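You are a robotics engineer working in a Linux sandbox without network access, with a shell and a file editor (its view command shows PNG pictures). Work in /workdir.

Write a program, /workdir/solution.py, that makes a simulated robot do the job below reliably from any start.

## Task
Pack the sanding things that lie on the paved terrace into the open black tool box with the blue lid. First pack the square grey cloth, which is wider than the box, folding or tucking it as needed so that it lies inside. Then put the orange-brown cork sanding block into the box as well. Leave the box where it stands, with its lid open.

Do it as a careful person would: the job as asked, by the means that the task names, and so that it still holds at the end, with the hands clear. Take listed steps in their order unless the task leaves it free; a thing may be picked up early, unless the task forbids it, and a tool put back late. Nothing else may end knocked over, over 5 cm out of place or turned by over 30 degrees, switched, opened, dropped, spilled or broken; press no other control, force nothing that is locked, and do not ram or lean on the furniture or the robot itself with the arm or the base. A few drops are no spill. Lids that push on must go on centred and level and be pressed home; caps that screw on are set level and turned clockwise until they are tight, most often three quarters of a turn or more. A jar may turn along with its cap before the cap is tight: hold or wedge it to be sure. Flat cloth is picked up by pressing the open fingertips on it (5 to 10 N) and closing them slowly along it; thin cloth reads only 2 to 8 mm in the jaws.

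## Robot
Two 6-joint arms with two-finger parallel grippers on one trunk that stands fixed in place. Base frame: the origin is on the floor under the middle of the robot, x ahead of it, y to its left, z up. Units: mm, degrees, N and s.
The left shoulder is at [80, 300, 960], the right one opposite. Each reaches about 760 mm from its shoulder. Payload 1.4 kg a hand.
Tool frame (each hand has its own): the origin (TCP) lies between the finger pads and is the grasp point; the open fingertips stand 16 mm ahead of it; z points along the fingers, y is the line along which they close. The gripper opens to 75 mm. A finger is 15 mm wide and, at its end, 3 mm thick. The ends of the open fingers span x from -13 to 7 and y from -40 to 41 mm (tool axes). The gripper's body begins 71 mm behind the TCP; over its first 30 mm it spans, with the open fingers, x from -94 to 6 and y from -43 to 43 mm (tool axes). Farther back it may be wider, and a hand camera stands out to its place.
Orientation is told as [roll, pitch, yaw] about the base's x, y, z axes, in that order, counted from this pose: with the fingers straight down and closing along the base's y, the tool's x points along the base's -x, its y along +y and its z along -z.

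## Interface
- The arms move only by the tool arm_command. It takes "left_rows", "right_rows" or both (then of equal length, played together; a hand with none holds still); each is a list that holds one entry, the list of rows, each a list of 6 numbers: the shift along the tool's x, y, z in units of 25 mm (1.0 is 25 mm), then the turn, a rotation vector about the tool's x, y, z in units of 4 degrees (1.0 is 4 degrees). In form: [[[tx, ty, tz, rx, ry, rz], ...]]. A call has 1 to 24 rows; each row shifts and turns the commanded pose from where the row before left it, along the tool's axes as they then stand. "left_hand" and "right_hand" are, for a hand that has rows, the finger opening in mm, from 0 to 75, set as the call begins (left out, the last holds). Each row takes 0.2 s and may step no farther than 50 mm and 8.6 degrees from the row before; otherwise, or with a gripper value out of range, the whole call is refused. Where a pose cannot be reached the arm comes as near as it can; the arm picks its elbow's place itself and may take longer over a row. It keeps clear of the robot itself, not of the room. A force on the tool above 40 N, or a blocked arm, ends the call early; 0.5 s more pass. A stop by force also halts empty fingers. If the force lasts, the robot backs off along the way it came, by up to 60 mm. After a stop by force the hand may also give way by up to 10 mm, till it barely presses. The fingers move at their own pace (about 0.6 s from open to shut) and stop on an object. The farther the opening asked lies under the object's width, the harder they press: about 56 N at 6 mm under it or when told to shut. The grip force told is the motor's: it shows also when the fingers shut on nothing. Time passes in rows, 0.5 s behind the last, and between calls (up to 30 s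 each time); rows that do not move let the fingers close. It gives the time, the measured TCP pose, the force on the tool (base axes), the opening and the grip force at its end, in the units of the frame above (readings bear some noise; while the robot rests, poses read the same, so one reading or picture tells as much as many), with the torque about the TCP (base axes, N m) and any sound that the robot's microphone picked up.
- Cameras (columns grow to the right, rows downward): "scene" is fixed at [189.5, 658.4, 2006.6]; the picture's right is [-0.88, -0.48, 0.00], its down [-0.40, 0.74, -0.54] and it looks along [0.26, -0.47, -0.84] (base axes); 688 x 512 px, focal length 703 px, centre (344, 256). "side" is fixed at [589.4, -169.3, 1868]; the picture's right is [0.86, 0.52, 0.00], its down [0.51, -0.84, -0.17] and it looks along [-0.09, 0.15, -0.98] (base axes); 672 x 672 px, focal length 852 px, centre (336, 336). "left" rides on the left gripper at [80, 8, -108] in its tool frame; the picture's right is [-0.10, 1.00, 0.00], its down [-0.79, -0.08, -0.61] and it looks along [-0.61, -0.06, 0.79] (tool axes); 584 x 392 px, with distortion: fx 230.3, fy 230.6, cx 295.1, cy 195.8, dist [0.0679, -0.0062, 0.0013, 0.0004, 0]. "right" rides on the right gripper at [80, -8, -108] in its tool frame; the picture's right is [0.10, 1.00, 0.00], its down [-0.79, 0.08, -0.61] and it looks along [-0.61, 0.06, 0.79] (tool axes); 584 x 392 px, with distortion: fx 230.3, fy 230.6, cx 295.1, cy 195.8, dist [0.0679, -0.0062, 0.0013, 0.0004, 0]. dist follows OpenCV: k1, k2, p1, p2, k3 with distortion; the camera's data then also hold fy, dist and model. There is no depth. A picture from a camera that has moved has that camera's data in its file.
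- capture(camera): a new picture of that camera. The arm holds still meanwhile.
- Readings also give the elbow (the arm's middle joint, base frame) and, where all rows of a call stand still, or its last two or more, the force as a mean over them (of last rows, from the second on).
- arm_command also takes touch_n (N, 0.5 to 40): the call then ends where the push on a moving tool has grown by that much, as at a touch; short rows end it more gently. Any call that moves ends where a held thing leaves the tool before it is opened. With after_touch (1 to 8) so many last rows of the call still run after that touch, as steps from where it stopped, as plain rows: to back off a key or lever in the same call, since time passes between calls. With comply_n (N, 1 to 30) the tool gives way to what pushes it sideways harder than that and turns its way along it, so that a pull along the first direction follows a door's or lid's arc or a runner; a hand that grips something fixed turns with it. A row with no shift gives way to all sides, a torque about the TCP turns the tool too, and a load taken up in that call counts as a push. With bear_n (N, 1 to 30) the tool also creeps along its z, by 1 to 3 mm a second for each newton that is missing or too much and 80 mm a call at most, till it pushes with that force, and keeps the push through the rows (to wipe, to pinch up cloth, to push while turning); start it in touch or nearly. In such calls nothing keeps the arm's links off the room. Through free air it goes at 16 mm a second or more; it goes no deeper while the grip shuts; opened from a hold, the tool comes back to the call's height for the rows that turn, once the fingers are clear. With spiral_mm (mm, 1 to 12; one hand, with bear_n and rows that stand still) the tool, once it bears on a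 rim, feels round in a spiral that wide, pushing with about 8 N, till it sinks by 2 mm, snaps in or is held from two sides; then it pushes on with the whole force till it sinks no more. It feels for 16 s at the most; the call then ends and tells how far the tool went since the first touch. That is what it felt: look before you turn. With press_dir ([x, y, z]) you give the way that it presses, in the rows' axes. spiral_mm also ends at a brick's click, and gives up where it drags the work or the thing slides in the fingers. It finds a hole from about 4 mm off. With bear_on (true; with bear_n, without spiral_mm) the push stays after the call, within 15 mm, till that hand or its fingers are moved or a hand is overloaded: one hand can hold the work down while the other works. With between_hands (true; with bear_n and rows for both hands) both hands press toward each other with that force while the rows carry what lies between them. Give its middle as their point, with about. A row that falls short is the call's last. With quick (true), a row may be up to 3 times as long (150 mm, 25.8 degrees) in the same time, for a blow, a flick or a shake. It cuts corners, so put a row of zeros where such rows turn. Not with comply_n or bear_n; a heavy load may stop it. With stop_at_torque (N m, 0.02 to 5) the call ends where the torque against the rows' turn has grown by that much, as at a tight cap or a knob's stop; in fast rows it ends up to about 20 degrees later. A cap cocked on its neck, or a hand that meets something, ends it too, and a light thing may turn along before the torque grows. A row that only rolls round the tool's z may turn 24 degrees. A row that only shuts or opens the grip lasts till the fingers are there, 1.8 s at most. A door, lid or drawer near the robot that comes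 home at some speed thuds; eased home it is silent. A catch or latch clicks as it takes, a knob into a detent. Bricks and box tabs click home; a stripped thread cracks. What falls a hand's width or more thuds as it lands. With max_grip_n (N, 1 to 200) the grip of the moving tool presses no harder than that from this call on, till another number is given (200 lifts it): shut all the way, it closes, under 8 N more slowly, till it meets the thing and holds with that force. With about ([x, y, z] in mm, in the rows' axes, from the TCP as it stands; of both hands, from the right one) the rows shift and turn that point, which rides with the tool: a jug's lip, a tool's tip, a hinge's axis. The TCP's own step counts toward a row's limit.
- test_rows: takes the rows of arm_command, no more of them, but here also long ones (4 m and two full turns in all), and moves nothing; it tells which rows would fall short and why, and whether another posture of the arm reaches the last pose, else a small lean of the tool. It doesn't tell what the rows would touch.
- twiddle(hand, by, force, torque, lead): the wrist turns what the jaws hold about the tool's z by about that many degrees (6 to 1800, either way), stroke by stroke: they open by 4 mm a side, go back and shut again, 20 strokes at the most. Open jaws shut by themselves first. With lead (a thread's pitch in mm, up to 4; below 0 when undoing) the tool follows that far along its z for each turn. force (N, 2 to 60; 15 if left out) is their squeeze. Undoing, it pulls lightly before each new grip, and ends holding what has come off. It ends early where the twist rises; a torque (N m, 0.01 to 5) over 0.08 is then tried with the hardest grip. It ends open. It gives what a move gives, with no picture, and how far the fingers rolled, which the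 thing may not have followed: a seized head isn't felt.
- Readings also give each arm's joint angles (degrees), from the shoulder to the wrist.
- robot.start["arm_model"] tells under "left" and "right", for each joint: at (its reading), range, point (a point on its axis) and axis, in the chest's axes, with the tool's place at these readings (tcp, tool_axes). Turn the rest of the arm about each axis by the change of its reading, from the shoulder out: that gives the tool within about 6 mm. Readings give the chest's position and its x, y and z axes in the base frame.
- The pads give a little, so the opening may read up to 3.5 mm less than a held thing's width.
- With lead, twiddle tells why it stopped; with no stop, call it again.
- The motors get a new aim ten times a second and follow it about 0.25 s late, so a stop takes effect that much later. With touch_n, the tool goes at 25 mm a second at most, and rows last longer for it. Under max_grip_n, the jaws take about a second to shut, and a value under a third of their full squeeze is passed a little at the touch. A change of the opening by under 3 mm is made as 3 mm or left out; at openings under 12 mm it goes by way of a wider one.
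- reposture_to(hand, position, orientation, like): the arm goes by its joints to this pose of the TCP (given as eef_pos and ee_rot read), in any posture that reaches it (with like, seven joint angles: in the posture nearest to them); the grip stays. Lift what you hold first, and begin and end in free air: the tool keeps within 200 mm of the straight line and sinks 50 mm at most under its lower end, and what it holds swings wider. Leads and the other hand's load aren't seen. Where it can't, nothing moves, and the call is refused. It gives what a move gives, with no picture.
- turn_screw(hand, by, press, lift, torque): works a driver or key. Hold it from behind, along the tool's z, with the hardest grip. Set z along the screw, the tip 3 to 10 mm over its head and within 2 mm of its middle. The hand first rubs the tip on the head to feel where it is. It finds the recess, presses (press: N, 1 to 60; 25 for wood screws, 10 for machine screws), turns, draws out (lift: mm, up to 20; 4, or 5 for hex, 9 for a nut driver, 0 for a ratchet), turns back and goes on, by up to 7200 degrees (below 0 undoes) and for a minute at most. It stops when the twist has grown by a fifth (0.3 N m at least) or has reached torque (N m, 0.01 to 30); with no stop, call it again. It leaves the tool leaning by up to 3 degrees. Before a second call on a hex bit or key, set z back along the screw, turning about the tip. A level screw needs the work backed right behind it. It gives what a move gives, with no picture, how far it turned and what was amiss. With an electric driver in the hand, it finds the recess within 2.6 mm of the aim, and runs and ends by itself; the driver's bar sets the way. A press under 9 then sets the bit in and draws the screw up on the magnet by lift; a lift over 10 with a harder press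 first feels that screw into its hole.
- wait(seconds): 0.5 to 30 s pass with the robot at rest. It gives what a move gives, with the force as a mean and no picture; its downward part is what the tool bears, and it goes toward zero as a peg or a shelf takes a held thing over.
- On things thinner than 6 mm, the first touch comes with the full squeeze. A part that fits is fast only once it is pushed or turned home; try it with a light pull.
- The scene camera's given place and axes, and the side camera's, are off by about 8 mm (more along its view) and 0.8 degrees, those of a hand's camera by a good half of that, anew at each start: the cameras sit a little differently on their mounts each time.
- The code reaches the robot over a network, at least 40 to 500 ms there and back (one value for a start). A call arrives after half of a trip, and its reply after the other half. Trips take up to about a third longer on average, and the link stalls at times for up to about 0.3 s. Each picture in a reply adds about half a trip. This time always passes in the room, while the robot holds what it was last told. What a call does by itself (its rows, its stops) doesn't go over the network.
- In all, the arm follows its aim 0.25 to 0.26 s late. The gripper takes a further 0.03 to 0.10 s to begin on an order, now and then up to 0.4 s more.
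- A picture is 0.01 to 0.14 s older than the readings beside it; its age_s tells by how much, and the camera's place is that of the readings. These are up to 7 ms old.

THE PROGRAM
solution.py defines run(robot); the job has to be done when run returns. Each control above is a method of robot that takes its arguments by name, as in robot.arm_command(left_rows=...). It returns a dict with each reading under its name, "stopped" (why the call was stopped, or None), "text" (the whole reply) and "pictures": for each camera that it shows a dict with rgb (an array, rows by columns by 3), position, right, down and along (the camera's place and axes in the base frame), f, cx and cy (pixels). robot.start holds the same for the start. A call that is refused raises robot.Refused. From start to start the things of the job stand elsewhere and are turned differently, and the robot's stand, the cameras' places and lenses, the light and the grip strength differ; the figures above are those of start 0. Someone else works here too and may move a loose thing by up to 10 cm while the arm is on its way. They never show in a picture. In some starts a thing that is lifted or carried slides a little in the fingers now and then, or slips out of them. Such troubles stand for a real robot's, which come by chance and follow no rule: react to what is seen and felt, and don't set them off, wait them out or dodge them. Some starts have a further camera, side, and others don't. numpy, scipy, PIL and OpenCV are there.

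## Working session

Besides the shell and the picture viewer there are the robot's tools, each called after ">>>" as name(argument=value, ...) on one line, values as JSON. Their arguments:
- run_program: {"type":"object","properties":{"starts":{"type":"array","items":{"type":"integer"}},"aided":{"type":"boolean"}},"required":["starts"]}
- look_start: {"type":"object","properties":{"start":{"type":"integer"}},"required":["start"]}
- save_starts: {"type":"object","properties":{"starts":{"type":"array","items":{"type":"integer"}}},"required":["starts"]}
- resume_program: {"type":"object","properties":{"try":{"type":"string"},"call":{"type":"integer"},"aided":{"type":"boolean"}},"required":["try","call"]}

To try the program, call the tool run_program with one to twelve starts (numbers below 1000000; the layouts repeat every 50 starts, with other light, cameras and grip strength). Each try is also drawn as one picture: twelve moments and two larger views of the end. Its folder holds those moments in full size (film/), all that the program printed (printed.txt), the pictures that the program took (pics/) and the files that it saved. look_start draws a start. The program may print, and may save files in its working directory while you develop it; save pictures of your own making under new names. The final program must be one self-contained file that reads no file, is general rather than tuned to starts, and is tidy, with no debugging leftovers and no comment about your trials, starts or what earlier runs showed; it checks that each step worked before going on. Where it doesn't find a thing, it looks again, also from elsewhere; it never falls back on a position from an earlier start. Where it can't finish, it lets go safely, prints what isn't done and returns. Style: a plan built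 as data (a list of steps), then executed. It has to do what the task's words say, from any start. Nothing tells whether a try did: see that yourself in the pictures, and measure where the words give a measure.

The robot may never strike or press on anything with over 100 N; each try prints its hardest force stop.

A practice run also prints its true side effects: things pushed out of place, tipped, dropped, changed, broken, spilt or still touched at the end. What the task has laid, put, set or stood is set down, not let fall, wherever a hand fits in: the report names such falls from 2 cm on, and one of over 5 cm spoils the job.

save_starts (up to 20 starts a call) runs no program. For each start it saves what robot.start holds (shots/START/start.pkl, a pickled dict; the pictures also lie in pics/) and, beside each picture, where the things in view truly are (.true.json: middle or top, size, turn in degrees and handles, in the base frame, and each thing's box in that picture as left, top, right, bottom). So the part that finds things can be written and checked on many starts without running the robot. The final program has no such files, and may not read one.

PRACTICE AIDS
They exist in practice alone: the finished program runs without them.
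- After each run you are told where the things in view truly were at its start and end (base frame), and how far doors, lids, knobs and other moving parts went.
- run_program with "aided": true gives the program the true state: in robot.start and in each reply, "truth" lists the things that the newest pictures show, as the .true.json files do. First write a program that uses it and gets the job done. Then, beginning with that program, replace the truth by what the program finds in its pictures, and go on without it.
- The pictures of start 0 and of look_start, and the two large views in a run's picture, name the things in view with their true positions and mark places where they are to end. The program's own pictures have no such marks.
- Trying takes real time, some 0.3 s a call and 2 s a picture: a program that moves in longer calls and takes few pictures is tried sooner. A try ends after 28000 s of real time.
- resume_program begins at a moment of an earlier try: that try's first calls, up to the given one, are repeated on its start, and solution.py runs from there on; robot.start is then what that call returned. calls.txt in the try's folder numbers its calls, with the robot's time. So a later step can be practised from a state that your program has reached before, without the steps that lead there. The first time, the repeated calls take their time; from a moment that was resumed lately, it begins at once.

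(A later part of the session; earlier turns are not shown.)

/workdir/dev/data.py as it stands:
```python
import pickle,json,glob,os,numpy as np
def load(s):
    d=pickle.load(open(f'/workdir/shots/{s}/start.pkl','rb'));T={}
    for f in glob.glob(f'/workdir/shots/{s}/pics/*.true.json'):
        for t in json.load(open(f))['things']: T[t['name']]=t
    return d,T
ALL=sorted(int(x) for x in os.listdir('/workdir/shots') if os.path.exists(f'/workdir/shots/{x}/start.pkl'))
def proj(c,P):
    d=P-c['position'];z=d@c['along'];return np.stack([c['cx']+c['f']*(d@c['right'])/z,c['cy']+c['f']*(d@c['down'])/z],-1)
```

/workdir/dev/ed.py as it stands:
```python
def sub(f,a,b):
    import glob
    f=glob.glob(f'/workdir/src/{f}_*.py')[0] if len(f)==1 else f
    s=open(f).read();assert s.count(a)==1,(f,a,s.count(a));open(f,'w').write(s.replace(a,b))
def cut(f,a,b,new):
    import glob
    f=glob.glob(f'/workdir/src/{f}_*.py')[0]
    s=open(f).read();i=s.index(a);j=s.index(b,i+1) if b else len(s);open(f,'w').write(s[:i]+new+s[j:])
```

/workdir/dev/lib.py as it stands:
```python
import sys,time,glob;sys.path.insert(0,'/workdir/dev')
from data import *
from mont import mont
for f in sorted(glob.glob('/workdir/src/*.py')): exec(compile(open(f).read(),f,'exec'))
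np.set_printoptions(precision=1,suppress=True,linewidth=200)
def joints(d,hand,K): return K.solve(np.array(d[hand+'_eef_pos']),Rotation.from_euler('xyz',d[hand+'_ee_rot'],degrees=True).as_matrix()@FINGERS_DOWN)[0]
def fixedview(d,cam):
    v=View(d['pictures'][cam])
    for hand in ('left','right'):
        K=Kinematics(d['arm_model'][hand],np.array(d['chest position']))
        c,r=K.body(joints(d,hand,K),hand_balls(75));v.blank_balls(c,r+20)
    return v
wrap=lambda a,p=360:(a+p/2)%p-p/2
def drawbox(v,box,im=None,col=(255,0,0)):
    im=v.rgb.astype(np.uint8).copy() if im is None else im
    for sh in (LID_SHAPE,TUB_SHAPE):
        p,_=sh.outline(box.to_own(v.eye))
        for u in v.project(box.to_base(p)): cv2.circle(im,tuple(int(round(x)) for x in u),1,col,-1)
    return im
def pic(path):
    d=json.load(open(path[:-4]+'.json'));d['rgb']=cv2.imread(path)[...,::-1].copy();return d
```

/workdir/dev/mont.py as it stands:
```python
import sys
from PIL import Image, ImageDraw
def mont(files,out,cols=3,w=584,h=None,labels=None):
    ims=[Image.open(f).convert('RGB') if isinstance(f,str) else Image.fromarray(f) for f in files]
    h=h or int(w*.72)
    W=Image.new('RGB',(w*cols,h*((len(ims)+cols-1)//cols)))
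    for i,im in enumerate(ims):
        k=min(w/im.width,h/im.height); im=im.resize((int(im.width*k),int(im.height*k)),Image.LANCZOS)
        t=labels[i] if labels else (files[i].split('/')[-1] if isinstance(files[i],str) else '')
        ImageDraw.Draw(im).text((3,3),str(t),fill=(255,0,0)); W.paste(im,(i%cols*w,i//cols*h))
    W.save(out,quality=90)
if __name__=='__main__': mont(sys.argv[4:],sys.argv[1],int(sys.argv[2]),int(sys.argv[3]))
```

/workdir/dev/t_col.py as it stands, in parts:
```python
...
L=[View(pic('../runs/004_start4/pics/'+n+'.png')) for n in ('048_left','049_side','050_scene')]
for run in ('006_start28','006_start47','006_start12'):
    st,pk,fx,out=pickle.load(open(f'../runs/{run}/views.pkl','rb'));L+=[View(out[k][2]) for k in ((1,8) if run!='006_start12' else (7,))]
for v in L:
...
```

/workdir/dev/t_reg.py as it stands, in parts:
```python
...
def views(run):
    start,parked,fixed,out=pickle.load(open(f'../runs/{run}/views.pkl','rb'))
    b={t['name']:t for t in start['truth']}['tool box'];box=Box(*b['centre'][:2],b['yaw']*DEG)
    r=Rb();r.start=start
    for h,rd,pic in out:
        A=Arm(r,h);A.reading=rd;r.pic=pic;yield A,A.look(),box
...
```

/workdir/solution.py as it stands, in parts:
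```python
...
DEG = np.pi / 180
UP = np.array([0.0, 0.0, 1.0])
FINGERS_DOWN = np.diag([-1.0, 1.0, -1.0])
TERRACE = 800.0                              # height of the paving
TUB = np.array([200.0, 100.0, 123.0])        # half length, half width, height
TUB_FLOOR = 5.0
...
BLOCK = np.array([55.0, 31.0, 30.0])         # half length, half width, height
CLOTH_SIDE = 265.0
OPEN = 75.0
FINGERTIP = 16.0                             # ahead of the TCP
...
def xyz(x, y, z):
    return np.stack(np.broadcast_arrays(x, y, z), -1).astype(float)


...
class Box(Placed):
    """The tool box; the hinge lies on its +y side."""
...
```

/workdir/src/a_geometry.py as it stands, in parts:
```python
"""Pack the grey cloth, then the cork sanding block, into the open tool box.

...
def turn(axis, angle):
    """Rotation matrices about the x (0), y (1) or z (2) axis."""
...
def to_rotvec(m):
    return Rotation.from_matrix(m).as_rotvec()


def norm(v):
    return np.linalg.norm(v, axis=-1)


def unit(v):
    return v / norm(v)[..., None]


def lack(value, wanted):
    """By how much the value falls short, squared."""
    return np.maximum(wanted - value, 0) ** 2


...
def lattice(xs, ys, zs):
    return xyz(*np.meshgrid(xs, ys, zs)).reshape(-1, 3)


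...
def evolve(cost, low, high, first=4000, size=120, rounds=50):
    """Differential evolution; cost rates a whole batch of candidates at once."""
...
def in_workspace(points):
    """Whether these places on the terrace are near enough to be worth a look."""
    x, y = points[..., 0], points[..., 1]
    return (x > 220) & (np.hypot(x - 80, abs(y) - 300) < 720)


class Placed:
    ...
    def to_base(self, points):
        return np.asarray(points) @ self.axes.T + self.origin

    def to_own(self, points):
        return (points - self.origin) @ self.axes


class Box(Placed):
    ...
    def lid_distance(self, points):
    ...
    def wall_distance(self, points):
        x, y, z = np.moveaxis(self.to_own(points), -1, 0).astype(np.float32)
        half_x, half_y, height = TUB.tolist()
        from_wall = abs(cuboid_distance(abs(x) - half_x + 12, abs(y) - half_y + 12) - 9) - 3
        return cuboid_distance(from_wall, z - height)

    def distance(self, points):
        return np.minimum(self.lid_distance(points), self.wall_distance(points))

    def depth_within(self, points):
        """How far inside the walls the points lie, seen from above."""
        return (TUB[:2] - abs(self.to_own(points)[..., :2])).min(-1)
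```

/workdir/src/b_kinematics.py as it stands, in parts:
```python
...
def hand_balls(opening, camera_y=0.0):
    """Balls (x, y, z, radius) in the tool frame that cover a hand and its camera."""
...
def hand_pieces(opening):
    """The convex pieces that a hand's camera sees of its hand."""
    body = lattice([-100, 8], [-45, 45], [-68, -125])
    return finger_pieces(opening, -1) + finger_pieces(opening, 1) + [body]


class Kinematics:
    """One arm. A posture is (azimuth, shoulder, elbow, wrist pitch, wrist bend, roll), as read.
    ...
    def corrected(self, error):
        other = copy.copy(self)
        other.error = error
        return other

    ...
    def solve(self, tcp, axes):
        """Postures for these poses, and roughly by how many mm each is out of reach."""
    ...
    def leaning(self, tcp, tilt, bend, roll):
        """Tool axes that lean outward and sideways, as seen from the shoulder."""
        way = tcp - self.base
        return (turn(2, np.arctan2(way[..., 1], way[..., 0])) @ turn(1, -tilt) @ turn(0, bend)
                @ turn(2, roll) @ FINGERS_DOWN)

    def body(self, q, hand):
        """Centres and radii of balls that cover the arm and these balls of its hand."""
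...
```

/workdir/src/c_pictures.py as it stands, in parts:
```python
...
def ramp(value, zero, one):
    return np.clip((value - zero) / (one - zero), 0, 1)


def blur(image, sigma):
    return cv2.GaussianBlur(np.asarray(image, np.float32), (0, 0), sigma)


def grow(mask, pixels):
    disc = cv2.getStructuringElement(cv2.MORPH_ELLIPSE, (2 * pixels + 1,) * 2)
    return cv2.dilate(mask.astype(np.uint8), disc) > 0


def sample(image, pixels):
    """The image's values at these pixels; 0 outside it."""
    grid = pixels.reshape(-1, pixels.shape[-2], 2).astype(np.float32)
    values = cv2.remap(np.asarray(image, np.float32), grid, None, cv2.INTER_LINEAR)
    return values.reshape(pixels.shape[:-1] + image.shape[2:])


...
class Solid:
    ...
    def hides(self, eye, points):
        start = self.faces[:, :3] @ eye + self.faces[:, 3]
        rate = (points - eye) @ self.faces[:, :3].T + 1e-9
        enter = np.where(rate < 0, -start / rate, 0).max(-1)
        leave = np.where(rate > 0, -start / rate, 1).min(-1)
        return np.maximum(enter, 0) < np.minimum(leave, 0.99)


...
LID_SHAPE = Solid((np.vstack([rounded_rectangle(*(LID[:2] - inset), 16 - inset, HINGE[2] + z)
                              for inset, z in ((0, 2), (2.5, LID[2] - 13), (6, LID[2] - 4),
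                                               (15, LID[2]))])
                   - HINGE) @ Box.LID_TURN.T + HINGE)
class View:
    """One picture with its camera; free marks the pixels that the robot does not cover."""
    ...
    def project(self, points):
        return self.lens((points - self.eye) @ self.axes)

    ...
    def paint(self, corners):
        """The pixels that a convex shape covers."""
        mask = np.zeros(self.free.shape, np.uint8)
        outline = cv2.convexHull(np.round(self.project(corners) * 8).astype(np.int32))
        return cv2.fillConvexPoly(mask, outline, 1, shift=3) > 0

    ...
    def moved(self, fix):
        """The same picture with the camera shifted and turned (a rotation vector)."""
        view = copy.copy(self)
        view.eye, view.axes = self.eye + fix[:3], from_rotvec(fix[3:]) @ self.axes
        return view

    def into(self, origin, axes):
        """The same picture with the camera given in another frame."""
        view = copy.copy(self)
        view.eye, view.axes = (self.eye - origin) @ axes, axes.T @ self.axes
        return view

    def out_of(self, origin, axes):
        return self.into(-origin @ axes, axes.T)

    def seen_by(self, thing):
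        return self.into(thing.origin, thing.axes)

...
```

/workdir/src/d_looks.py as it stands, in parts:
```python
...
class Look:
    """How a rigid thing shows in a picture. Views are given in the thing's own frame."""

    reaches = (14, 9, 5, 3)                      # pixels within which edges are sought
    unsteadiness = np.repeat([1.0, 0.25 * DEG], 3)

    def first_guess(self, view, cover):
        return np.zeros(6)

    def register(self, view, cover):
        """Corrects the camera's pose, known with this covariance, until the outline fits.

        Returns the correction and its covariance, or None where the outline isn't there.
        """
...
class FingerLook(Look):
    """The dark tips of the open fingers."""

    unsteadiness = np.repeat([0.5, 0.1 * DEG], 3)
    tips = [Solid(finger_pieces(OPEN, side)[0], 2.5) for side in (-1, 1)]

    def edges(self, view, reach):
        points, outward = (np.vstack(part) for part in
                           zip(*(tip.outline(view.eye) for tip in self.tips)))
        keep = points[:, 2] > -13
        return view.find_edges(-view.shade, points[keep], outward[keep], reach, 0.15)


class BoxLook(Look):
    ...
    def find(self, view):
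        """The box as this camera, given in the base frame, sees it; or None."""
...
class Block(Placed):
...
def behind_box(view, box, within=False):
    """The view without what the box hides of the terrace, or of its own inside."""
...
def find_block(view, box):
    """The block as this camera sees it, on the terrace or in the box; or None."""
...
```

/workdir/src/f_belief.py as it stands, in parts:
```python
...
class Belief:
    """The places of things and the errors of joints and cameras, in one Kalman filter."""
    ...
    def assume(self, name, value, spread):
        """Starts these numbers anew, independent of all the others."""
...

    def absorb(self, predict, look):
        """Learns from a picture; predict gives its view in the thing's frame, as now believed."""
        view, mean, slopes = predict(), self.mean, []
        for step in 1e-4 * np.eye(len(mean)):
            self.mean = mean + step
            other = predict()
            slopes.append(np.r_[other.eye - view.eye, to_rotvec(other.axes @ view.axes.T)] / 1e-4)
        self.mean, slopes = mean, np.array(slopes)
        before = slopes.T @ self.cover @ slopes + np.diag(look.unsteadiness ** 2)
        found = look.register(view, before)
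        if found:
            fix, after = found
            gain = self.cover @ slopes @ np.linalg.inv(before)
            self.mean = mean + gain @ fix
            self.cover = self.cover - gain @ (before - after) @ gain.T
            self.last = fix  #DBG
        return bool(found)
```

```bash
cd /workdir && cat > src/e_cloth.py <<'E'
# ---------------------------------------------------------------- the cloth in pictures

CELL = 4.0
CELLS = xyz(*np.meshgrid(np.arange(200, 960, CELL), np.arange(-900, 900, CELL)), TERRACE + 5)

Cloth = namedtuple("Cloth", "middle flat")


def cloth_colour(view):
    """How much each pixel has the cloth's cool, light grey, from 0 to 1."""
    warmth, green = np.moveaxis(blur(view.tint, 1.5), 2, 0)
    light = view.shade - np.percentile(view.shade[view.free], 85)
    return (ramp(warmth, 0.0, -0.025) * ramp(warmth, -0.19, -0.14) * ramp(abs(green), 0.035, 0.02)
            * ramp(light, -1.15, -0.9))


def terrace_maps(views, box):
    """Maps over CELLS: the cloth's colour, smoothness, and how well each cell was seen."""
    total = 0
    for view in views:
        pixels, rays = view.project(CELLS), view.eye - CELLS
        shade = sample(blur(view.shade, 0.9), pixels)
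        rough = blur(abs(blur(shade, 0.6) - blur(shade, 1.6)), 1.3)
        shown = ~grow(~behind_box(view, box).free, 3)
        weight = sample(shown, pixels) * rays[..., 2] * (400 / norm(rays)) ** 2 / 400
        total += weight * np.array([sample(cloth_colour(view), pixels), ramp(rough, 0.014, 0.007),
                                    np.ones_like(rough)])
    return total[0] / (total[2] + 1e-6), total[1] / (total[2] + 1e-6), total[2]


def find_flat_cloth(views, box):
    """The middle of the smooth grey square, and a score up to 1."""
    colour, smooth, weight = terrace_maps(views, box)
    evidence = (colour * (0.6 + 1.4 * smooth) - 0.8) / 1.2 * (weight > 0.02)
    around = xyz(*np.meshgrid(*[np.arange(-56, 57) * CELL] * 2), 0)
    scores = []
    for yaw in np.arange(0, 90, 10) * DEG:
        beyond = abs(around @ turn(2, yaw)).max(-1) - CLOTH_SIDE / 2
        square = (beyond < -8) - 1.0 * ((beyond > 0) & (beyond < 25))
        scores.append(cv2.filter2D(evidence, -1, square / (square > 0).sum(),
                                   borderType=cv2.BORDER_CONSTANT))
    score = np.max(scores, 0) * in_workspace(CELLS) / 1.3
    return CELLS[score == score.max()][0], score.max()


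E
cat > src/g_arm.py <<'E'
# ---------------------------------------------------------------- moving an arm

JOINT_TRAVEL = np.array([450, 450, 350, 220, 160, 80])      # mm a radian, roughly
MOUNT_SPREAD = np.repeat([4.0, 0.45 * DEG], 3)
ARM_PLAY = np.repeat([1.0, 0.25 * DEG], 3)
STEADY = np.repeat([0.5, 0.05 * DEG], 3)


class Trouble(Exception):
    """A step did not work out; it may be tried again."""


def between(a, b, count):
    """Even steps from a to b, without a, along a new last axis but one."""
    share = np.linspace(0, 1, count + 1)[1:, None]
    return np.asarray(a)[..., None, :] * (1 - share) + np.asarray(b)[..., None, :] * share


class Arm:
    """Commands one arm. aim is its commanded pose; trim is how far that leads the posture."""

    def __init__(self, robot, name, belief):
        self.robot, self.name, self.belief, self.reading = robot, name, belief, robot.start
        self.motors = Kinematics(robot.start["arm_model"][name],
                                 np.array(robot.start["chest position"]))
        self.side = np.sign(self.motors.base[1])
        self.rest = np.array([75 * self.side, -8, 100, 58, 0, 0]) * DEG
        self.aim, self.trim, self.box_views = self.read_pose(), np.zeros(6), 0
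        belief.assume(name + " joints", 0, [0.03] * 6 + [0.02] * 3)
        belief.assume(name, 0, MOUNT_SPREAD)
        self.develop(robot.start["pictures"][name])

    @property
    def kin(self):
        return self.motors.corrected(self.belief[self.name + " joints"])

    def read_pose(self):
        turned = Rotation.from_euler("xyz", self.reading[self.name + "_ee_rot"], degrees=True)
        return np.array(self.reading[self.name + "_eef_pos"]), turned.as_matrix() @ FINGERS_DOWN

    def posture(self):
        return self.motors.solve(*self.read_pose())[0]

    def pose(self):
        return self.kin.pose(self.posture())

    def width(self):
        return self.reading[self.name + "_gripper_width"]

    def balls(self, opening=OPEN):
        return hand_balls(opening, 8 * self.side)

    def play(self, poses, opening=None, **options):
        """Sends the poses as rows."""
        if opening is not None:
            options[self.name + "_hand"] = float(opening)
        for first in range(0, len(poses), 24):
            rows, aim = [], self.aim
            for tcp, axes in poses[first:first + 24]:
                rows.append(np.r_[(tcp - aim[0]) @ aim[1] / 25,
                                  to_rotvec(aim[1].T @ axes) / (4 * DEG)].tolist())
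                aim = tcp, axes
            self.reading = self.robot.arm_command(**{self.name + "_rows": [rows]}, **options)
            self.aim = aim
            stopped = self.reading["stopped"] or "short" in self.reading["text"] and "out of reach"
            if stopped:
                print(self.reading["text"].split("chest axes")[1])  #DBG
                self.take_aim()
                raise Trouble(f"the {self.name} arm stopped: {stopped}")

    def take_aim(self):
        """Makes the aim known again after the robot has changed it by itself."""
        try:
            self.aim, self.trim = self.read_pose(), np.zeros(6)
            self.reading = self.robot.reposture_to(
                hand=self.name, position=list(self.reading[self.name + "_eef_pos"]),
                orientation=list(self.reading[self.name + "_ee_rot"]),
                like=list(self.reading[self.name + "_joint angles"]))
        except self.robot.Refused as e:
            print('refused', e)  #DBG
            pass

    def hold(self, rows, opening=None, **options):
        self.play([self.aim] * rows, opening, **options)

    def follow(self, postures, pace=1.0, **options):
        """Moves through these postures on straight lines of the joints."""
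        knots = np.vstack([self.motors.solve(*self.aim)[0], postures + self.trim])
        fine = np.vstack([knots[:1], *between(knots[:-1], knots[1:], 200)])
        tcp, axes = self.motors.pose(fine)
        twist = norm(to_rotvec(np.swapaxes(axes[:-1], 1, 2) @ axes[1:]))
        rows = np.r_[0, np.cumsum(np.maximum(norm(np.diff(tcp, axis=0)) / 42, twist / (7 * DEG)))]
        count = int(rows[-1] / pace) + 1
        marks = np.r_[np.arange(count) + 0.5, count] / count * rows[-1]
        picks = np.minimum(np.searchsorted(rows, marks), len(fine) - 1)
        self.play([(tcp[i], axes[i]) for i in picks], **options)

    def settle(self, q, within=2.0):
        """Trims the command until the soft joints have come to this posture."""
        for _ in range(3):
            if norm(self.kin.pose(q)[0] - self.pose()[0]) < within:
                break
            self.trim = np.clip(self.trim + 0.8 * (q - self.posture()), -2 * DEG, 2 * DEG)
            self.follow(q)

    def develop(self, picture):
        """Keeps the picture as a view in the tool frame; the fingertips show how the camera sits."""
        self.sight = View(picture).into(*self.read_pose())
        if self.width() > OPEN - 1:
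            self.belief.absorb(self.view_in_tool, FINGER_LOOK, STEADY)
        hand = [self.view_in_tool().paint(piece) for piece in hand_pieces(self.width())]
        self.sight.free = ~grow(np.any(hand, 0), 3)

    def view_in_tool(self):
        return self.sight.moved(self.belief[self.name])

    def view(self):
        """The last picture, as long as the arm has not moved."""
        return self.view_in_tool().out_of(*self.pose())

    def look(self):
        self.develop(self.robot.capture(camera=self.name)["pictures"][self.name])
        self.box_views += self.belief.absorb(
            lambda: self.view().seen_by(Box(*self.belief["box"])), BOX_LOOK, ARM_PLAY)
        return self.view()


E
cd dev; python - <<'E'
from ed import *
sub('d','''    unsteadiness = np.repeat([1.0, 0.25 * DEG], 3)
''','')
sub('d','''    unsteadiness = np.repeat([0.5, 0.1 * DEG], 3)
''','')
sub('f','predict, look):','predict, look, play):')
sub('f','look.unsteadiness','play')
E
cat > t_kf.py <<'E'
from lib import *
class Rb:
    def capture(s,camera): return {'pictures':{camera:s.pic}}
for run in ('006_start28','006_start47','006_start12'):
    start,parked,fixed,out=pickle.load(open(f'../runs/{run}/views.pkl','rb'));T={t['name']:t for t in start['truth']}
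    b=T['tool box'];tb=np.r_[b['centre'][:2],b['yaw']*DEG]
    r=Rb();r.start=start;Bf=Belief();arms={h:Arm(r,h,Bf) for h in ('left','right')}
    v=View(fixed['scene']);Bf.assume('scene',0,[8,8,8,.014,.014,.014]);Bf.assume('box',BOX_LOOK.find(v).pose(),[50,50,.2])
    print(run,Bf.absorb(lambda:v.moved(Bf['scene']).seen_by(Box(*Bf['box'])),BOX_LOOK,STEADY),(Bf['box']-tb)/[1,1,DEG])
    for h,rd,p in out:
        A=arms[h];A.reading=rd;r.pic=p;n=A.box_views;t=time.time();p0=A.pose()[0];w=A.look();t=time.time()-t
        blk=find_block(w,Box(*Bf['box']))
        if n<6: print(h[0],A.box_views-n,Bf.last/[1,1,1,DEG,DEG,DEG],'box',(Bf['box']-tb)/[1,1,DEG],'dtcp',A.pose()[0]-p0,round(t,1),blk and (blk.origin[:2]-T['sanding block']['centre'][:2]))
    v=v.moved(Bf['scene']);c,sc=find_flat_cloth([v],Box(*Bf['box']));print(c-T['rag']['centre'],sc,Bf['scene']/[1,1,1,DEG,DEG,DEG])
E
python t_kf.py
```

```text
006_start28 True [ -8.4   7.9 360.7]
l 1 [-10.6 -26.1   6.9   1.4  -3.2   0.5] box [  9.9   0.1 360. ] dtcp [-3.8  0.1 12.1] 0.1 [3.7 1. ]
l 1 [ 0.1  1.3 -0.7 -0.  -0.2 -0. ] box [  9.2   0.2 360. ] dtcp [ 0.4  0.  -0.3] 0.1 [ 9.3 37.6]
l 1 [-0.2  0.4 -0.7  0.3  0.  -0. ] box [  9.9  -0.1 360. ] dtcp [ 1.   0.1 -0.2] 0.1 None
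l 1 [-0.5  2.4 -6.8  0.2  0.4  0.1] box [ 13.   -3.9 360. ] dtcp [ 5.4 -3.1 -6.7] 0.1 None
l 1 [-0.1  0.9 -0.8  0.1 -0.1  0.3] box [ 13.4  -4.4 360. ] dtcp [ 1.1 -0.1 -0.5] 0.1 None
l 1 [ 0.1 -0.8 -0.5  0.1  0.1  0. ] box [ 13.7  -4.  360. ] dtcp [-0.1  0.3 -0.2] 0.1 None
r 1 [ 2.3  1.9 -6.1  1.6 -0.9 -0.7] box [ 15.1  -4.3 359.9] dtcp [ 3.9 -4.2 -3.7] 0.1 None
r 1 [ 2.3 -1.2 -0.5  0.   0.6  0.5] box [ 15.1  -4.1 359.9] dtcp [-0.7 -0.9  0. ] 0.1 None
r 1 [ 1.2  0.9 -0.9 -0.3 -0.3  0.2] box [ 14.6  -5.  359.9] dtcp [-0.2 -1.7 -1.2] 0.1 None
r 1 [ 1.8  1.2 -0.7 -0.1 -0.3  0.3] box [ 13.6  -6.6 359.7] dtcp [-0.5 -2.2 -0.8] 0.1 None
r 1 [-0.   0.9 -0.2  0.5  0.2  0.4] box [ 12.9  -7.2 359.6] dtcp [-0.5  0.   0.2] 0.1 None
r 1 [-0.6  0.1  0.1  0.2  0.1  0.1] box [ 12.9  -7.4 359.6] dtcp [-0.1  0.1  0.2] 0.1 None
[ 29. 131.   2.] 0.5560984616320572 [ 4.6 -7.4  1.4  0.6 -0.4 -1.2]
006_start47 True [-16.1  -5.    0.7]
l 1 [-1.9 16.5  2.9  0.2 -0.8 -0.6] box [-6.  -4.5  0.5] dtcp [-7.3 -1.3  1. ] 0.1 None
l 1 [ 1.3  3.6 -1.9 -0.2 -0.3 -0.2] box [-2.6 -3.5  0.4] dtcp [ 0.5  2.2 -1.7] 0.1 None
l 1 [ 1.1 -0.5 -2.7  0.1  0.1 -0.1] box [-0.3 -4.8  0.4] dtcp [ 2.3 -0.3 -2.4] 0.1 None
l 1 [ 0.4  1.3 -0.3  0.1 -0.  -0.1] box [ 0.1 -5.1  0.4] dtcp [-0.4  0.1 -0.2] 0.1 None
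r 1 [-5.   1.9  0.9  0.7 -0.2  0. ] box [ 0.6 -3.2  0.4] dtcp [-1.8 -2.6  0. ] 0.1 None
r 1 [ 0.2  0.5 -0.1 -0.1 -0.2 -0.9] box [ 1.1 -2.8  0.5] dtcp [ 1.4 -0.1  0.8] 0.1 None
r 1 [-2.3 -0.9  0.1 -0.1 -0.2  0.1] box [ 1.2 -1.2  0.5] dtcp [ 0.5 -0.4  0.2] 0.1 None
r 1 [ 0.8  0.6 -0.3  0.1 -0.2 -0.1] box [ 1.7 -0.6  0.5] dtcp [ 0.3  1.2 -0.1] 0.1 None
r 1 [-0.1  1.8  0.5 -0.1 -0.2  0.2] box [ 1.9 -0.2  0.5] dtcp [-1.2  0.4  0.4] 0.1 None
[ 1. 15.  2.] 0.5731765331149907 [ 6.2 -0.9  5.6  1.1 -0.4 -0.4]
006_start12 True [ 21.3   2.2 358.9]
l 1 [-6.7 14.8  1.7  1.6 -0.9 -1.2] box [ 14.5  -4.4 359.4] dtcp [ 4.1 -2.3  4.2] 0.1 None
l 1 [-0.3 17.9 -0.8 -1.9  4.2 -1.9] box [  5.6  -9.1 359.9] dtcp [ 3.1 -0.9 -8.2] 0.1 None
l 1 [ 1.5  1.3  1.1  0.4  0.1 -0.2] box [  3.5  -8.1 360. ] dtcp [-0.  -0.8  1.3] 0.1 None
l 1 [ 0.7 -0.6 -0.2  0.1  0.  -0.1] box [  3.4  -7.5 360. ] dtcp [-0.5  0.2  0.1] 0.1 None
l 1 [-0.4  0.1  0.7  0.2 -0.1  0.1] box [  3.3  -7.4 360. ] dtcp [0.1 0.3 0.7] 0.1 None
l 1 [ 0.3 -0.1  0.2  0.3  0.3  0.3] box [  2.8  -5.8 359.9] dtcp [-0.4  1.8  0.3] 0.1 None
r 1 [ 5.7  1.7 -4.4 -1.2 -0.9 -1. ] box [  2.3  -6.  360. ] dtcp [ 0.9 -7.3 -7.1] 0.1 None
r 1 [ 1.8 -1.1  1.6  0.5 -0.1 -0.4] box [  1.6  -6.9 359.9] dtcp [-1.5 -2.8  2.4] 0.1 [-6.1 -4.5]
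r 1 [-0.  -0.6  0.4 -0.2  0.2  0.5] box [  1.3  -7.  359.8] dtcp [-1.6 -0.2  0.4] 0.1 None
r 1 [-0.4  4.2 -2.8  0.6  0.6  0.2] box [ -0.1  -7.2 359.4] dtcp [ 0.7  0.8 -1.5] 0.1 None
r 1 [-0.   0.4 -0.4 -0.  -0.1  0.1] box [ -0.2  -7.3 359.4] dtcp [-0.  -0.1 -0.2] 0.1 None
r 1 [0.6 0.3 2.4 0.3 0.5 0.1] box [  0.4  -5.8 359.4] dtcp [0.8 1.  2.5] 0.1 None
[ 3. -3.  2.] 0.40759892744315956 [-12.1  -1.2   8.5   0.4   1.    0.6]
```

```bash
cd /workdir && cat > src/h_plan.py <<'E'
# ---------------------------------------------------------------- planning motions

CLUTTER_TOP = TERRACE + 115.0
TRAVEL_HEIGHT = TERRACE + 205.0
TIP_CORNERS = lattice([-7, 7], [-40, 40], [FINGERTIP])
RIM = np.vstack([lattice(np.linspace(-1, 1, 7) * TUB[0], [-TUB[1], TUB[1]], [TUB[2] + 2]),
                 lattice([-TUB[0], TUB[0]], [0], [TUB[2] + 2])])
BOX_MARKS = np.vstack([RIM, lattice([-210, 0, 210], [150], [330])])


def hanging_cloth(length):
    """Balls, from the TCP, that cover a cloth hanging down by that much."""
    return balls(xyz(0, 0, [-55, 95 - length, 50 - length]), [25, 55, 40])


class Planner:
    """Chooses postures and ways for one arm, with what it holds, around the box."""

    def __init__(self, arm, box, opening=OPEN, held=None, hanging=None):
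        self.arm, self.kin, self.box, self.hanging = arm, arm.kin, box, hanging
        self.hand = arm.balls(opening) if held is None else np.vstack([arm.balls(opening), held])

    def clearance(self, q):
        centres, radii = self.kin.body(q, self.hand)
        return (self.box.distance(centres) - radii).min(-1)

    def squeeze(self, q, room=35.0):
        """A penalty for slow moves close to the box."""
        gap = self.clearance(q)
        return lack(gap, room) + 20 * lack(gap, room / 3)

    def crowding(self, q, room=50.0):
        """A penalty for travelling near the box, the things around it or the robot's trunk."""
        centres, radii = self.kin.body(q, self.hand)
        penalty = lack((self.box.distance(centres) - radii).min(-1), room)
        hand, radii = centres[..., -len(self.hand):, :], self.hand[:, 3]
        penalty += lack((hand[..., 2] - radii).min(-1), CLUTTER_TOP + 25)
        for column in (self.kin.base[:2], 0, self.kin.base[:2] * [1, -1]):
            penalty += lack(norm(hand[..., :2] - column).min(-1), 150)
        if self.hanging is not None:
            centres = self.kin.pose(q)[0][..., None, :] + self.hanging[:, :3]
            gaps = np.minimum(self.box.distance(centres), centres[..., 2] - CLUTTER_TOP)
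            penalty += lack((gaps - self.hanging[:, 3]).min(-1), 20) / 2
        return penalty

    def near(self, cost, q, span, **effort):
        """The cheapest posture within this span of each joint around q."""
        q = np.clip(q, self.kin.low, self.kin.high)
        return evolve(cost, np.maximum(q - span, self.kin.low), np.minimum(q + span, self.kin.high),
                      **effort)[0]

    def route(self, start, goal):
        """Postures that lead through free air to the goal."""
        line = between(start, goal, 3)

        def vias(detours):
            return np.clip(line[:2] + detours.reshape(-1, 2, 6), self.kin.low, self.kin.high)

        def cost(detours):
            ends = np.ones((len(detours), 1, 1))
            knots = np.concatenate([start * ends, vias(detours), goal * ends], 1)
            lengths = norm(np.diff(knots, axis=1) * JOINT_TRAVEL)
            rated = self.crowding(between(knots[:, :-1], knots[:, 1:], 10))
            return ((lengths * (1 + rated.mean(-1) / 100)).sum(1) + (lengths ** 2).sum(1) / 1000
                    + rated.max((1, 2)) / 2)

        if self.crowding(between(start, goal, 40)).max() < 50:
            return line
        span = np.tile([0.6, 0.6, 0.7, 0.7, 0.7, 0.9], 2)
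        return np.vstack([*vias(evolve(cost, -span, span, first=400, size=50, rounds=45)[0]), goal])

    def climb(self, q, top, extra=lambda tcp: 0):
        """Postures that lead from q, as straight as the box allows, up to this height."""
        path, bottom = [q], self.kin.pose(q)[0][2]
        for z in np.linspace(bottom, top, max(int((top - bottom + 90) / 50), 1))[1:]:
            last, below = path[-1], self.kin.pose(path[-1])[0]

            def cost(c):
                tcp = self.kin.pose(c)[0]
                return (5 * (tcp[:, 2] - z) ** 2 + 0.2 * norm((tcp - below)[:, :2]) ** 2 + extra(tcp)
                        + self.squeeze(between(last, c, 2)).mean(-1)
                        + 0.02 * norm((c - last) * JOINT_TRAVEL) ** 2)

            path.append(self.near(cost, last, 0.35, first=300, size=50, rounds=35))
        return np.array(path)

    def viewpoint(self, targets, distance, like, likeness=1.0):
        """A posture, rather like the given one, from which the camera looks down on the targets."""
        sight, middle = self.arm.view_in_tool(), targets.mean(0)
        margin = blur(~grow(np.pad(~sight.free[1:-1, 1:-1], 1, constant_values=True), 12), 10)

        def cost(q):
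            tcp, axes = self.kin.pose(q)
            eye = tcp + axes @ sight.eye
            shown = sample(margin, sight.project((targets - tcp[:, None]) @ axes))
            shown *= ~self.box_hides(eye[:, None], targets)
            return (3000 * (1 - shown.mean(1)) + (norm(eye - middle) - distance) ** 2 / 40
                    + 1500 * lack(unit(eye - middle)[:, 2], 0.9) + 5 * self.crowding(q)
                    + likeness * norm((q - like) * [300, 300, 300, 300, 300, 300]))

        return self.near(cost, like, np.array([0.9, 1.2, 1.2, 1.4, 1.3, 2.2]), first=1500, size=60)

    def box_hides(self, eye, points):
        eye, points = self.box.to_own(eye), self.box.to_own(points)
        share = (TUB[2] - points[:, 2]) / np.maximum(eye[..., 2] - points[:, 2], 1)
        at_rim = points + (eye - points) * np.maximum(share, 0)[..., None]
        within = [(abs(p[..., :2]) < TUB[:2]).all(-1) for p in (points, at_rim)]
        return LID_SHAPE.hides(eye, points) | (within[0] != within[1])

    def over(self, point, roll=0.0):
        """A posture with the TCP at the point and the tool as upright as the reach allows."""
        tilts = np.arange(0, 90, 3) * DEG
        q, short = self.kin.solve(point, self.kin.leaning(point, tilts, 0, roll))
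        return q[np.argmin(short)]

    def pinch(self, spot):
        """Postures from just under this spot on the cloth up to 45 mm over it, fingertips level."""
        heights = np.array([0, 15, 45])[:, None, None] * UP

        def postures(v):
            place = spot + xyz(v[:, 0], v[:, 1], 0)
            axes = self.kin.leaning(place, 0, 0, v[:, 2]) @ turn(1, v[:, 3])
            return self.kin.solve(place - FINGERTIP * axes[..., 2] + heights, axes)

        def cost(v):
            q, short = postures(v)
            return ((50 * short ** 2 + self.squeeze(q, 25)).sum(0) + norm(v[:, :2]) ** 2
                    + 60 * v[:, 2] ** 2 + 2000 * (v[:, 3] + 0.15) ** 2)

        best, value = evolve(cost, [-90, -90, -1.9, -0.8], [90, 90, 1.9, 0.5], first=1000, size=60)
        if value > 20000:
            raise Trouble("the cloth lies where the hand can't get at it")
        return postures(best[None])[0][:, 0]

    def cloth_delivery(self, end, length):
        """Postures from where the cloth is let go, near this end of the box, up till it hangs free."""

        def off_centre(tcp):
            wanted = np.clip(50 + 0.55 * (tcp[:, 2] - TERRACE - TUB[2]), 50, TUB[1] - 5)
            depth = self.box.depth_within(tcp)
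            return 3 * lack(depth, wanted) + 0.3 * lack(depth, TUB[1])

        def posture(v):
            tcp = self.box.to_base(v[:, :3])
            return self.kin.solve(tcp, self.kin.leaning(tcp, *v[:, 3:].T))

        def cost(v):
            q, short = posture(v)
            return (50 * short ** 2 + self.squeeze(q) + off_centre(self.box.to_base(v[:, :3]))
                    + 0.02 * (v[:, 0] - 95 * end) ** 2 + 0.3 * (v[:, 2] - 70) ** 2
                    + 100 * norm(v[:, 3:5]) ** 2)

        best = min((evolve(cost, [-160, -60, 70, -0.4, -1.2, roll], [160, 60, 120, 1.3, 1.2, roll + 2.4],
                           first=1500, size=70, rounds=70) for roll in (-2.4, 0)),
                   key=lambda result: result[1])[0]
        return self.climb(posture(best[None])[0][0], TERRACE + TUB[2] + length + 10, off_centre)

    def grasp(self, block, grip):
        """Postures at the grip and on the way to it, and the block's frame in the tool's.

        A grip is: which way round, place along the block, fingertip height, pitch and side lean.
        """
        way, along, height, pitch, lean = grip.T
        squared = turn(2, way) @ turn(1, pitch) @ FINGERS_DOWN
        axes = turn(0, lean) @ squared
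        tcp = xyz(along * block.half[0], 0,
                  2 * (block.half[2] - BLOCK[2]) + height - (axes[:, 2] @ TIP_CORNERS.T).min(-1))
        back = unit(turn(0, lean)[..., 2] - 0.5 * axes[..., 2])
        line = tcp + np.array([0, 32, 65])[:, None, None] * back
        in_tool = np.swapaxes(squared, 1, 2)
        return (*self.kin.solve(block.to_base(line), block.axes @ axes),
                -(in_tool @ tcp[..., None])[..., 0], in_tool)

    def block_transfer(self, block, heap):
        """A grip on the block, and the posture that sets it down in the box beside the heap."""
        corners = lattice(*np.outer(block.half, [-1, 1])) + UP * block.half

        def rate(v):
            pick, short, origin, in_tool = self.grasp(block, v[:, :5])
            x, y, gap, yaw, roll, pitch = v[:, 5:].T
            lying = turn(2, yaw) @ turn(0, roll) @ turn(1, pitch)
            spread = corners @ np.swapaxes(lying, 1, 2)
            place = self.box.to_base(xyz(x, y, TUB_FLOOR + gap - spread[..., 2].min(1)))
            axes = lying @ np.swapaxes(in_tool, 1, 2)
            q, miss = self.kin.solve(place - (axes @ origin[..., None])[..., 0], axes)
            fall = gap + np.ptp(spread[..., 2], axis=1) / 2 - block.half[2]
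            centres, radii = self.kin.body(pick[0], self.hand)
            litter = np.minimum(norm((centres - block.origin)[..., :2]) + radii - 85, 60)
            return q, (50 * ((short ** 2).sum(0) + miss ** 2) + self.squeeze(pick, 20).max(0)
                       + lack(centres[..., 2] - radii, block.origin[2] + litter).max(-1)
                       + self.squeeze(q) + 1.5 * fall ** 2 + 10 * lack(14, fall)
                       + 3 * lack(self.box.depth_within(place[:, None] + spread).min(1), 30)
                       + 0.08 * lack(norm((place - heap)[:, :2]), 150)
                       + (v[:, 1:5] - [0, 7, 0, 0]) ** 2 @ [1200, 6, 400, 15000])

        low = [-0.55, 6, -0.85, -0.2, -160, -60, 2, -4, -0.6, -0.35]
        high = [0.55, 14, 0.6, 0.2, 160, 60, 30, 4, 0.6, 0.35]
        best, value = min((evolve(lambda v: rate(v)[1], [way] + low, [way] + high, rounds=110)
                           for way in (0, np.pi)), key=lambda result: result[1])
        self.dbg = best, value  #DBG
        if value > 30000:
            raise Trouble("the block lies where the hand can't get at it")
        return best[None, :5], rate(best[None])[0][0]


E
cd dev; python - <<'E'
from ed import *
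sub('c',"start = self.faces[:, :3] @ eye + self.faces[:, 3]","start = eye @ self.faces[:, :3].T + self.faces[:, 3]")
E
cat > t_plan.py <<'E'
from lib import *
class Rb: pass
for s in [int(a) for a in sys.argv[1:]] or ALL:
    d,T=load(s);b=T['tool box'];box=Box(*b['centre'][:2],b['yaw']*DEG);r=Rb();r.start=d;Bf=Belief();L,R=(Arm(r,h,Bf) for h in('left','right'))
    k=T['sanding block'];blk=Block(*k['centre'][:2],k['yaw']*DEG,800,BLOCK_LOOKS[0])
    end=-np.sign(box.to_own(R.kin.base)[0]);t=time.time()
    P=Planner(L,box,30);path=P.cloth_delivery(end,215);fine=lambda p:between(p[:-1],p[1:],10);tc=box.to_own(P.kin.pose(path)[0])
    o=f"{s} y{b['yaw']:.0f} cloth {tc[0].round()} top {tc[-2,:2].round()} cl {P.clearance(fine(path)).min():.0f}";t1=time.time()
    P=Planner(R,box);g,q=P.block_transfer(blk,box.to_base(tc[0]));v,val=P.dbg;path=P.climb(q,TRAVEL_HEIGHT);pk,sh=P.grasp(blk,g)[:2]
    print(o,f"| blk {val:.0f} grip {(v[1:5]/[1/55,1,DEG,DEG]).round().astype(int)} at {(v[[5,6,7,9,10]]/[1,1,1,DEG,DEG]).round().astype(int)} cl {P.clearance(pk).min():.0f} {P.clearance(q):.0f} {P.clearance(fine(path)).min():.0f} sh {sh.max():.0f} t {t1-t:.1f} {time.time()-t1:.1f}".replace('.]',']').replace('. ',' '),flush=True)
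E
export OMP_NUM_THREADS=1; (python t_plan.py 0 2 5 7 8 9 11 13 15 17 24 26 > /tmp/a &  python t_plan.py 12 25 29 30 31 33 34 35 37 42 45 47 49 > /tmp/b; wait); cat /tmp/a /tmp/b
```

```text
0 y-90 cloth [-102.    4.   73.] top [-99.   1.] cl 34 | blk 728 grip [-12  10 -14   3] at [110 -17   2   2  -9] cl 16 17 19 sh 0 t 0.4 1.5
2 y97 cloth [109.  -9.  85.] top [98. -0.] cl 25 | blk 8552 grip [ 10  14 -33  11] at [-160   37    2  -28    0] cl 16 -0 2 sh 0 t 0.3 1.2
5 y-99 cloth [-96.  -0.  70.] top [-96.   1.] cl 36 | blk 1004 grip [-20   7 -21 -11] at [ 63 -18   2   0   7] cl 14 28 33 sh 0 t 0.3 1.2
7 y86 cloth [103.  -5.  89.] top [99. -1.] cl 17 | blk 8479 grip [  0  14 -28  11] at [-160  -25    2   29    0] cl 25 -0 2 sh 0 t 0.3 1.1
8 y85 cloth [124.  26. 120.] top [99.  1.] cl 13 | blk 1316 grip [ -2   9 -20   6] at [-114  -15    2    0  -14] cl 6 13 15 sh 0 t 0.3 1.1
9 y85 cloth [119.  21. 116.] top [101.   3.] cl 12 | blk 1089 grip [-10  10 -29   3] at [-114  -27    2   -6   -7] cl 67 10 10 sh 0 t 0.3 1.1
11 y93 cloth [110. -12.  84.] top [98. -1.] cl 26 | blk 7709 grip [-30  14  11  11] at [-124   32    4   -2   20] cl 18 -2 0 sh 0 t 0.3 1.1
13 y88 cloth [105.  -5.  93.] top [100.  -2.] cl 16 | blk 1113 grip [ -8  10 -27  -3] at [-113  -13    2   -3  -10] cl 118 10 10 sh 0 t 0.3 1.1
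15 y103 cloth [100.  -2.  75.] top [95. -1.] cl 33 | blk 8539 grip [ 30  14 -17  11] at [-160  -21    2   28    0] cl 22 2 4 sh 0 t 0.3 1.1
17 y-90 cloth [-96.  -0.  70.] top [-96.   1.] cl 36 | blk 311 grip [ 3  7 11 -5] at [ 49  15   2 -15   0] cl 23 28 27 sh 0 t 0.3 1.1
24 y100 cloth [110. -12.  81.] top [98. -1.] cl 29 | blk 8813 grip [-30  14 -13  11] at [-160   27    2   27    0] cl 7 2 4 sh 0 t 0.3 1.1
26 y0 cloth [-1. -1. 71.] top [ 1. -0.] cl 32 | blk 325 grip [ 8  8  1 -1] at [-117    0    2   -3   -4] cl 71 25 29 sh 0 t 0.3 1.2
12 y-93 cloth [-95.   0.  70.] top [-95.   1.] cl 38 | blk 14 grip [ 0  7 -2  0] at [55  0  2  0  0] cl 32 32 32 sh 0 t 0.3 1.1
25 y-92 cloth [-105.    7.   77.] top [-98.   1.] cl 32 | blk 747 grip [ 5  8 -1 -7] at [ 46  -8   2 -17   0] cl 15 17 17 sh 0 t 0.3 1.2
29 y92 cloth [111. -13.  83.] top [99. -1.] cl 27 | blk 1250 grip [ -4  10 -28   3] at [-112   -2    2   -1  -13] cl 24 10 9 sh 0 t 0.3 1.1
30 y87 cloth [110.  12. 110.] top [98.  0.] cl 16 | blk 2504 grip [ 22  10 -22   8] at [-116   -9    2    0  -20] cl 6 11 13 sh 0 t 0.3 1.2
31 y83 cloth [109.  11. 111.] top [99.  0.] cl 16 | blk 728 grip [-20   9 -23  -2] at [-118  -12    6    3    0] cl 131 16 16 sh 0 t 0.3 1.1
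33 y83 cloth [134.  36. 119.] top [102.   4.] cl 12 | blk 1019 grip [ 12  10 -28   2] at [-114  -18    2    6    6] cl 33 11 11 sh 0 t 0.3 1.2
34 y71 cloth [135.  50. 120.] top [100.   1.] cl 8 | blk 240 grip [-3  8 19  0] at [-44  19   2   0   2] cl 101 22 22 sh 0 t 0.3 1.2
35 y76 cloth [126.  28. 120.] top [99.  1.] cl 13 | blk 518 grip [ 13   9 -16   2] at [-117  -15    7    0    0] cl 101 18 18 sh 0 t 0.3 1.2
37 y88 cloth [106.  -8.  88.] top [99. -1.] cl 21 | blk 1169 grip [  9  10 -33  -4] at [-114   -6    7    2    5] cl 18 10 10 sh 0 t 0.3 1.2
42 y73 cloth [143.  35. 120.] top [103.   5.] cl 4 | blk 619 grip [-17   9 -20  -2] at [-117  -23    5   -6    0] cl 43 18 19 sh 0 t 0.3 1.2
45 y0 cloth [35. -1. 71.] top [38.  0.] cl 33 | blk 305 grip [-16   8  -6   1] at [-107  -19    5    0    0] cl 31 24 25 sh 0 t 0.3 1.1
47 y89 cloth [103.  -2.  93.] top [100.  -2.] cl 13 | blk 1567 grip [  0  11 -30   4] at [-112  -24    2    0  -14] cl 56 8 8 sh 0 t 0.3 1.2
49 y68 cloth [94.  3. 99.] top [94. -1.] cl 18 | blk 199 grip [6 9 5 1] at [-113  -13    2    6    0] cl 30 25 26 sh 0 t 0.3 1.2
```

```bash
cd /workdir/dev && cat > t_plan2.py <<'E'
from lib import *
import lib
class Rb: pass
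ev=evolve
def ev2(cost,low,high,**k):
    if len(low)==11:
        res=[]
        for y in np.arange(-4,4)*np.pi/4:
            l,h=list(low),list(high);l[8]=y-.45;h[8]=y+.45;res.append(ev(cost,l,h,first=2000,size=80,rounds=150))
        print('   ',[int(r[1]) for r in res]);return min(res,key=lambda r:r[1])
    return ev(cost,low,high,**k)
lib.evolve=ev2
for s in [int(a) for a in sys.argv[1:]] or ALL:
    d,T=load(s);b=T['tool box'];box=Box(*b['centre'][:2],b['yaw']*DEG);r=Rb();r.start=d;Bf=Belief();L,R=(Arm(r,h,Bf) for h in('left','right'))
    k=T['sanding block'];blk=Block(*k['centre'][:2],k['yaw']*DEG,800,BLOCK_LOOKS[0])
    P=Planner(R,box);g,q=P.block_transfer(blk,box.to_base([100,0,0]));v,val=P.dbg;pk,sh=P.grasp(blk,g)[:2]
    c,r=P.kin.body(q,P.hand);dl=box.lid_distance(c)-r;dw=box.wall_distance(c)-r
    print(s,f"{val:.0f} grip {(v[1:5]/[1/55,1,DEG,DEG]).round().astype(int)} at {(v[5:]/[1,1,1,DEG,DEG,DEG]).round().astype(int)}",'q',(q/DEG).round(),'pick',(pk[0,0]/DEG).round(),'lid',dl.argmin(),dl.min().round(),box.to_own(c[dl.argmin()]).round(),'wall',dw.argmin(),dw.min().round())
E
export OMP_NUM_THREADS=1; (python t_plan2.py 2 7 11 > /tmp/a &  python t_plan2.py 15 24 30 > /tmp/b; wait); cat /tmp/a /tmp/b
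```

```text
    [20615, 14415, 10707, 13256, 10665, 12019, 37585, 24467]
    [8663, 9539, 11724, 19144, 78445, 31941, 30475, 23978]
2 8664 grip [ 30  14 -22  11] at [-160   30    2 -168  -27    0] q [-2. 59. 48. 55. 30.  4.] pick [-12.  31.  99.  34.  19.  75.] lid 9 2.0 [-235.  225.  320.] wall 17 1.0
    [102246, 11729, 13996, 8934, 8478, 5321, 3711, 11497]
    [2948531, 2958299, 2953531, 2954580, 3016808, 2947722, 2948904, 2948148]
7 3712 grip [ 14  14 -41   6] at [-109   18    2   86    0  -20] q [-1. 56. 59. 58. 61. 83.] pick [-11.  27. 113.   3.  21.  16.] lid 8 5.0 [-241.  175.  327.] wall 38 5.0
    [15736, 12704, 7624, 7898, 8718, 9867, 9418, 10078]
    [8642, 9737, 8966, 9232, 16120, 14271, 7636, 7885]
11 7624 grip [30 14 12 11] at [-124   36    5  -87    1  -20] q [  13.   47.   62.   72.   -8. -100.] pick [-33.  36.  94.  45.  16. -66.] lid 10 -1.0 [-177.  141.  356.] wall 24 2.0
    [30504, 64166, 8309, 8047, 8541, 9305, 8493, 8816]
    [12894, 14087, 21917, 22151, 40182, 50157, 11237, 12337]
15 8048 grip [30 14 15 10] at [-118  -10    2  -71   12  -10] q [ 22.  48.  65.  55.   4. -93.] pick [ -6.  56.  59.  69.  17. -45.] lid 10 -4.0 [-219.  141.  339.] wall 29 -4.0
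    [54844, 31599, 11435, 10604, 8812, 9049, 9928, 12232]
    [20317, 15524, 27299, 27486, 62668, 31811, 14888, 18824]
24 8812 grip [-30  14 -13  11] at [-160    9    2   16   27    0] q [ 8. 58. 50. 62. 28.  2.] pick [  5.  52.  63.  50.  -7. -65.] lid 9 16.0 [-252.  168.  324.] wall 17 2.0
    [55380, 36310, 5436, 8310, 5391, 3057, 2503, 3408]
    [13569, 24397, 26459, 19320, 60185, 26939, 15275, 13529]
30 2504 grip [ 22  10 -22   8] at [-116   -9    2   87    0  -20] q [16. 51. 61. 52. 39. 66.] pick [  1.  49.  69.  43. -13. -56.] lid 8 11.0 [-239.  155.  351.] wall 49 11.0
```

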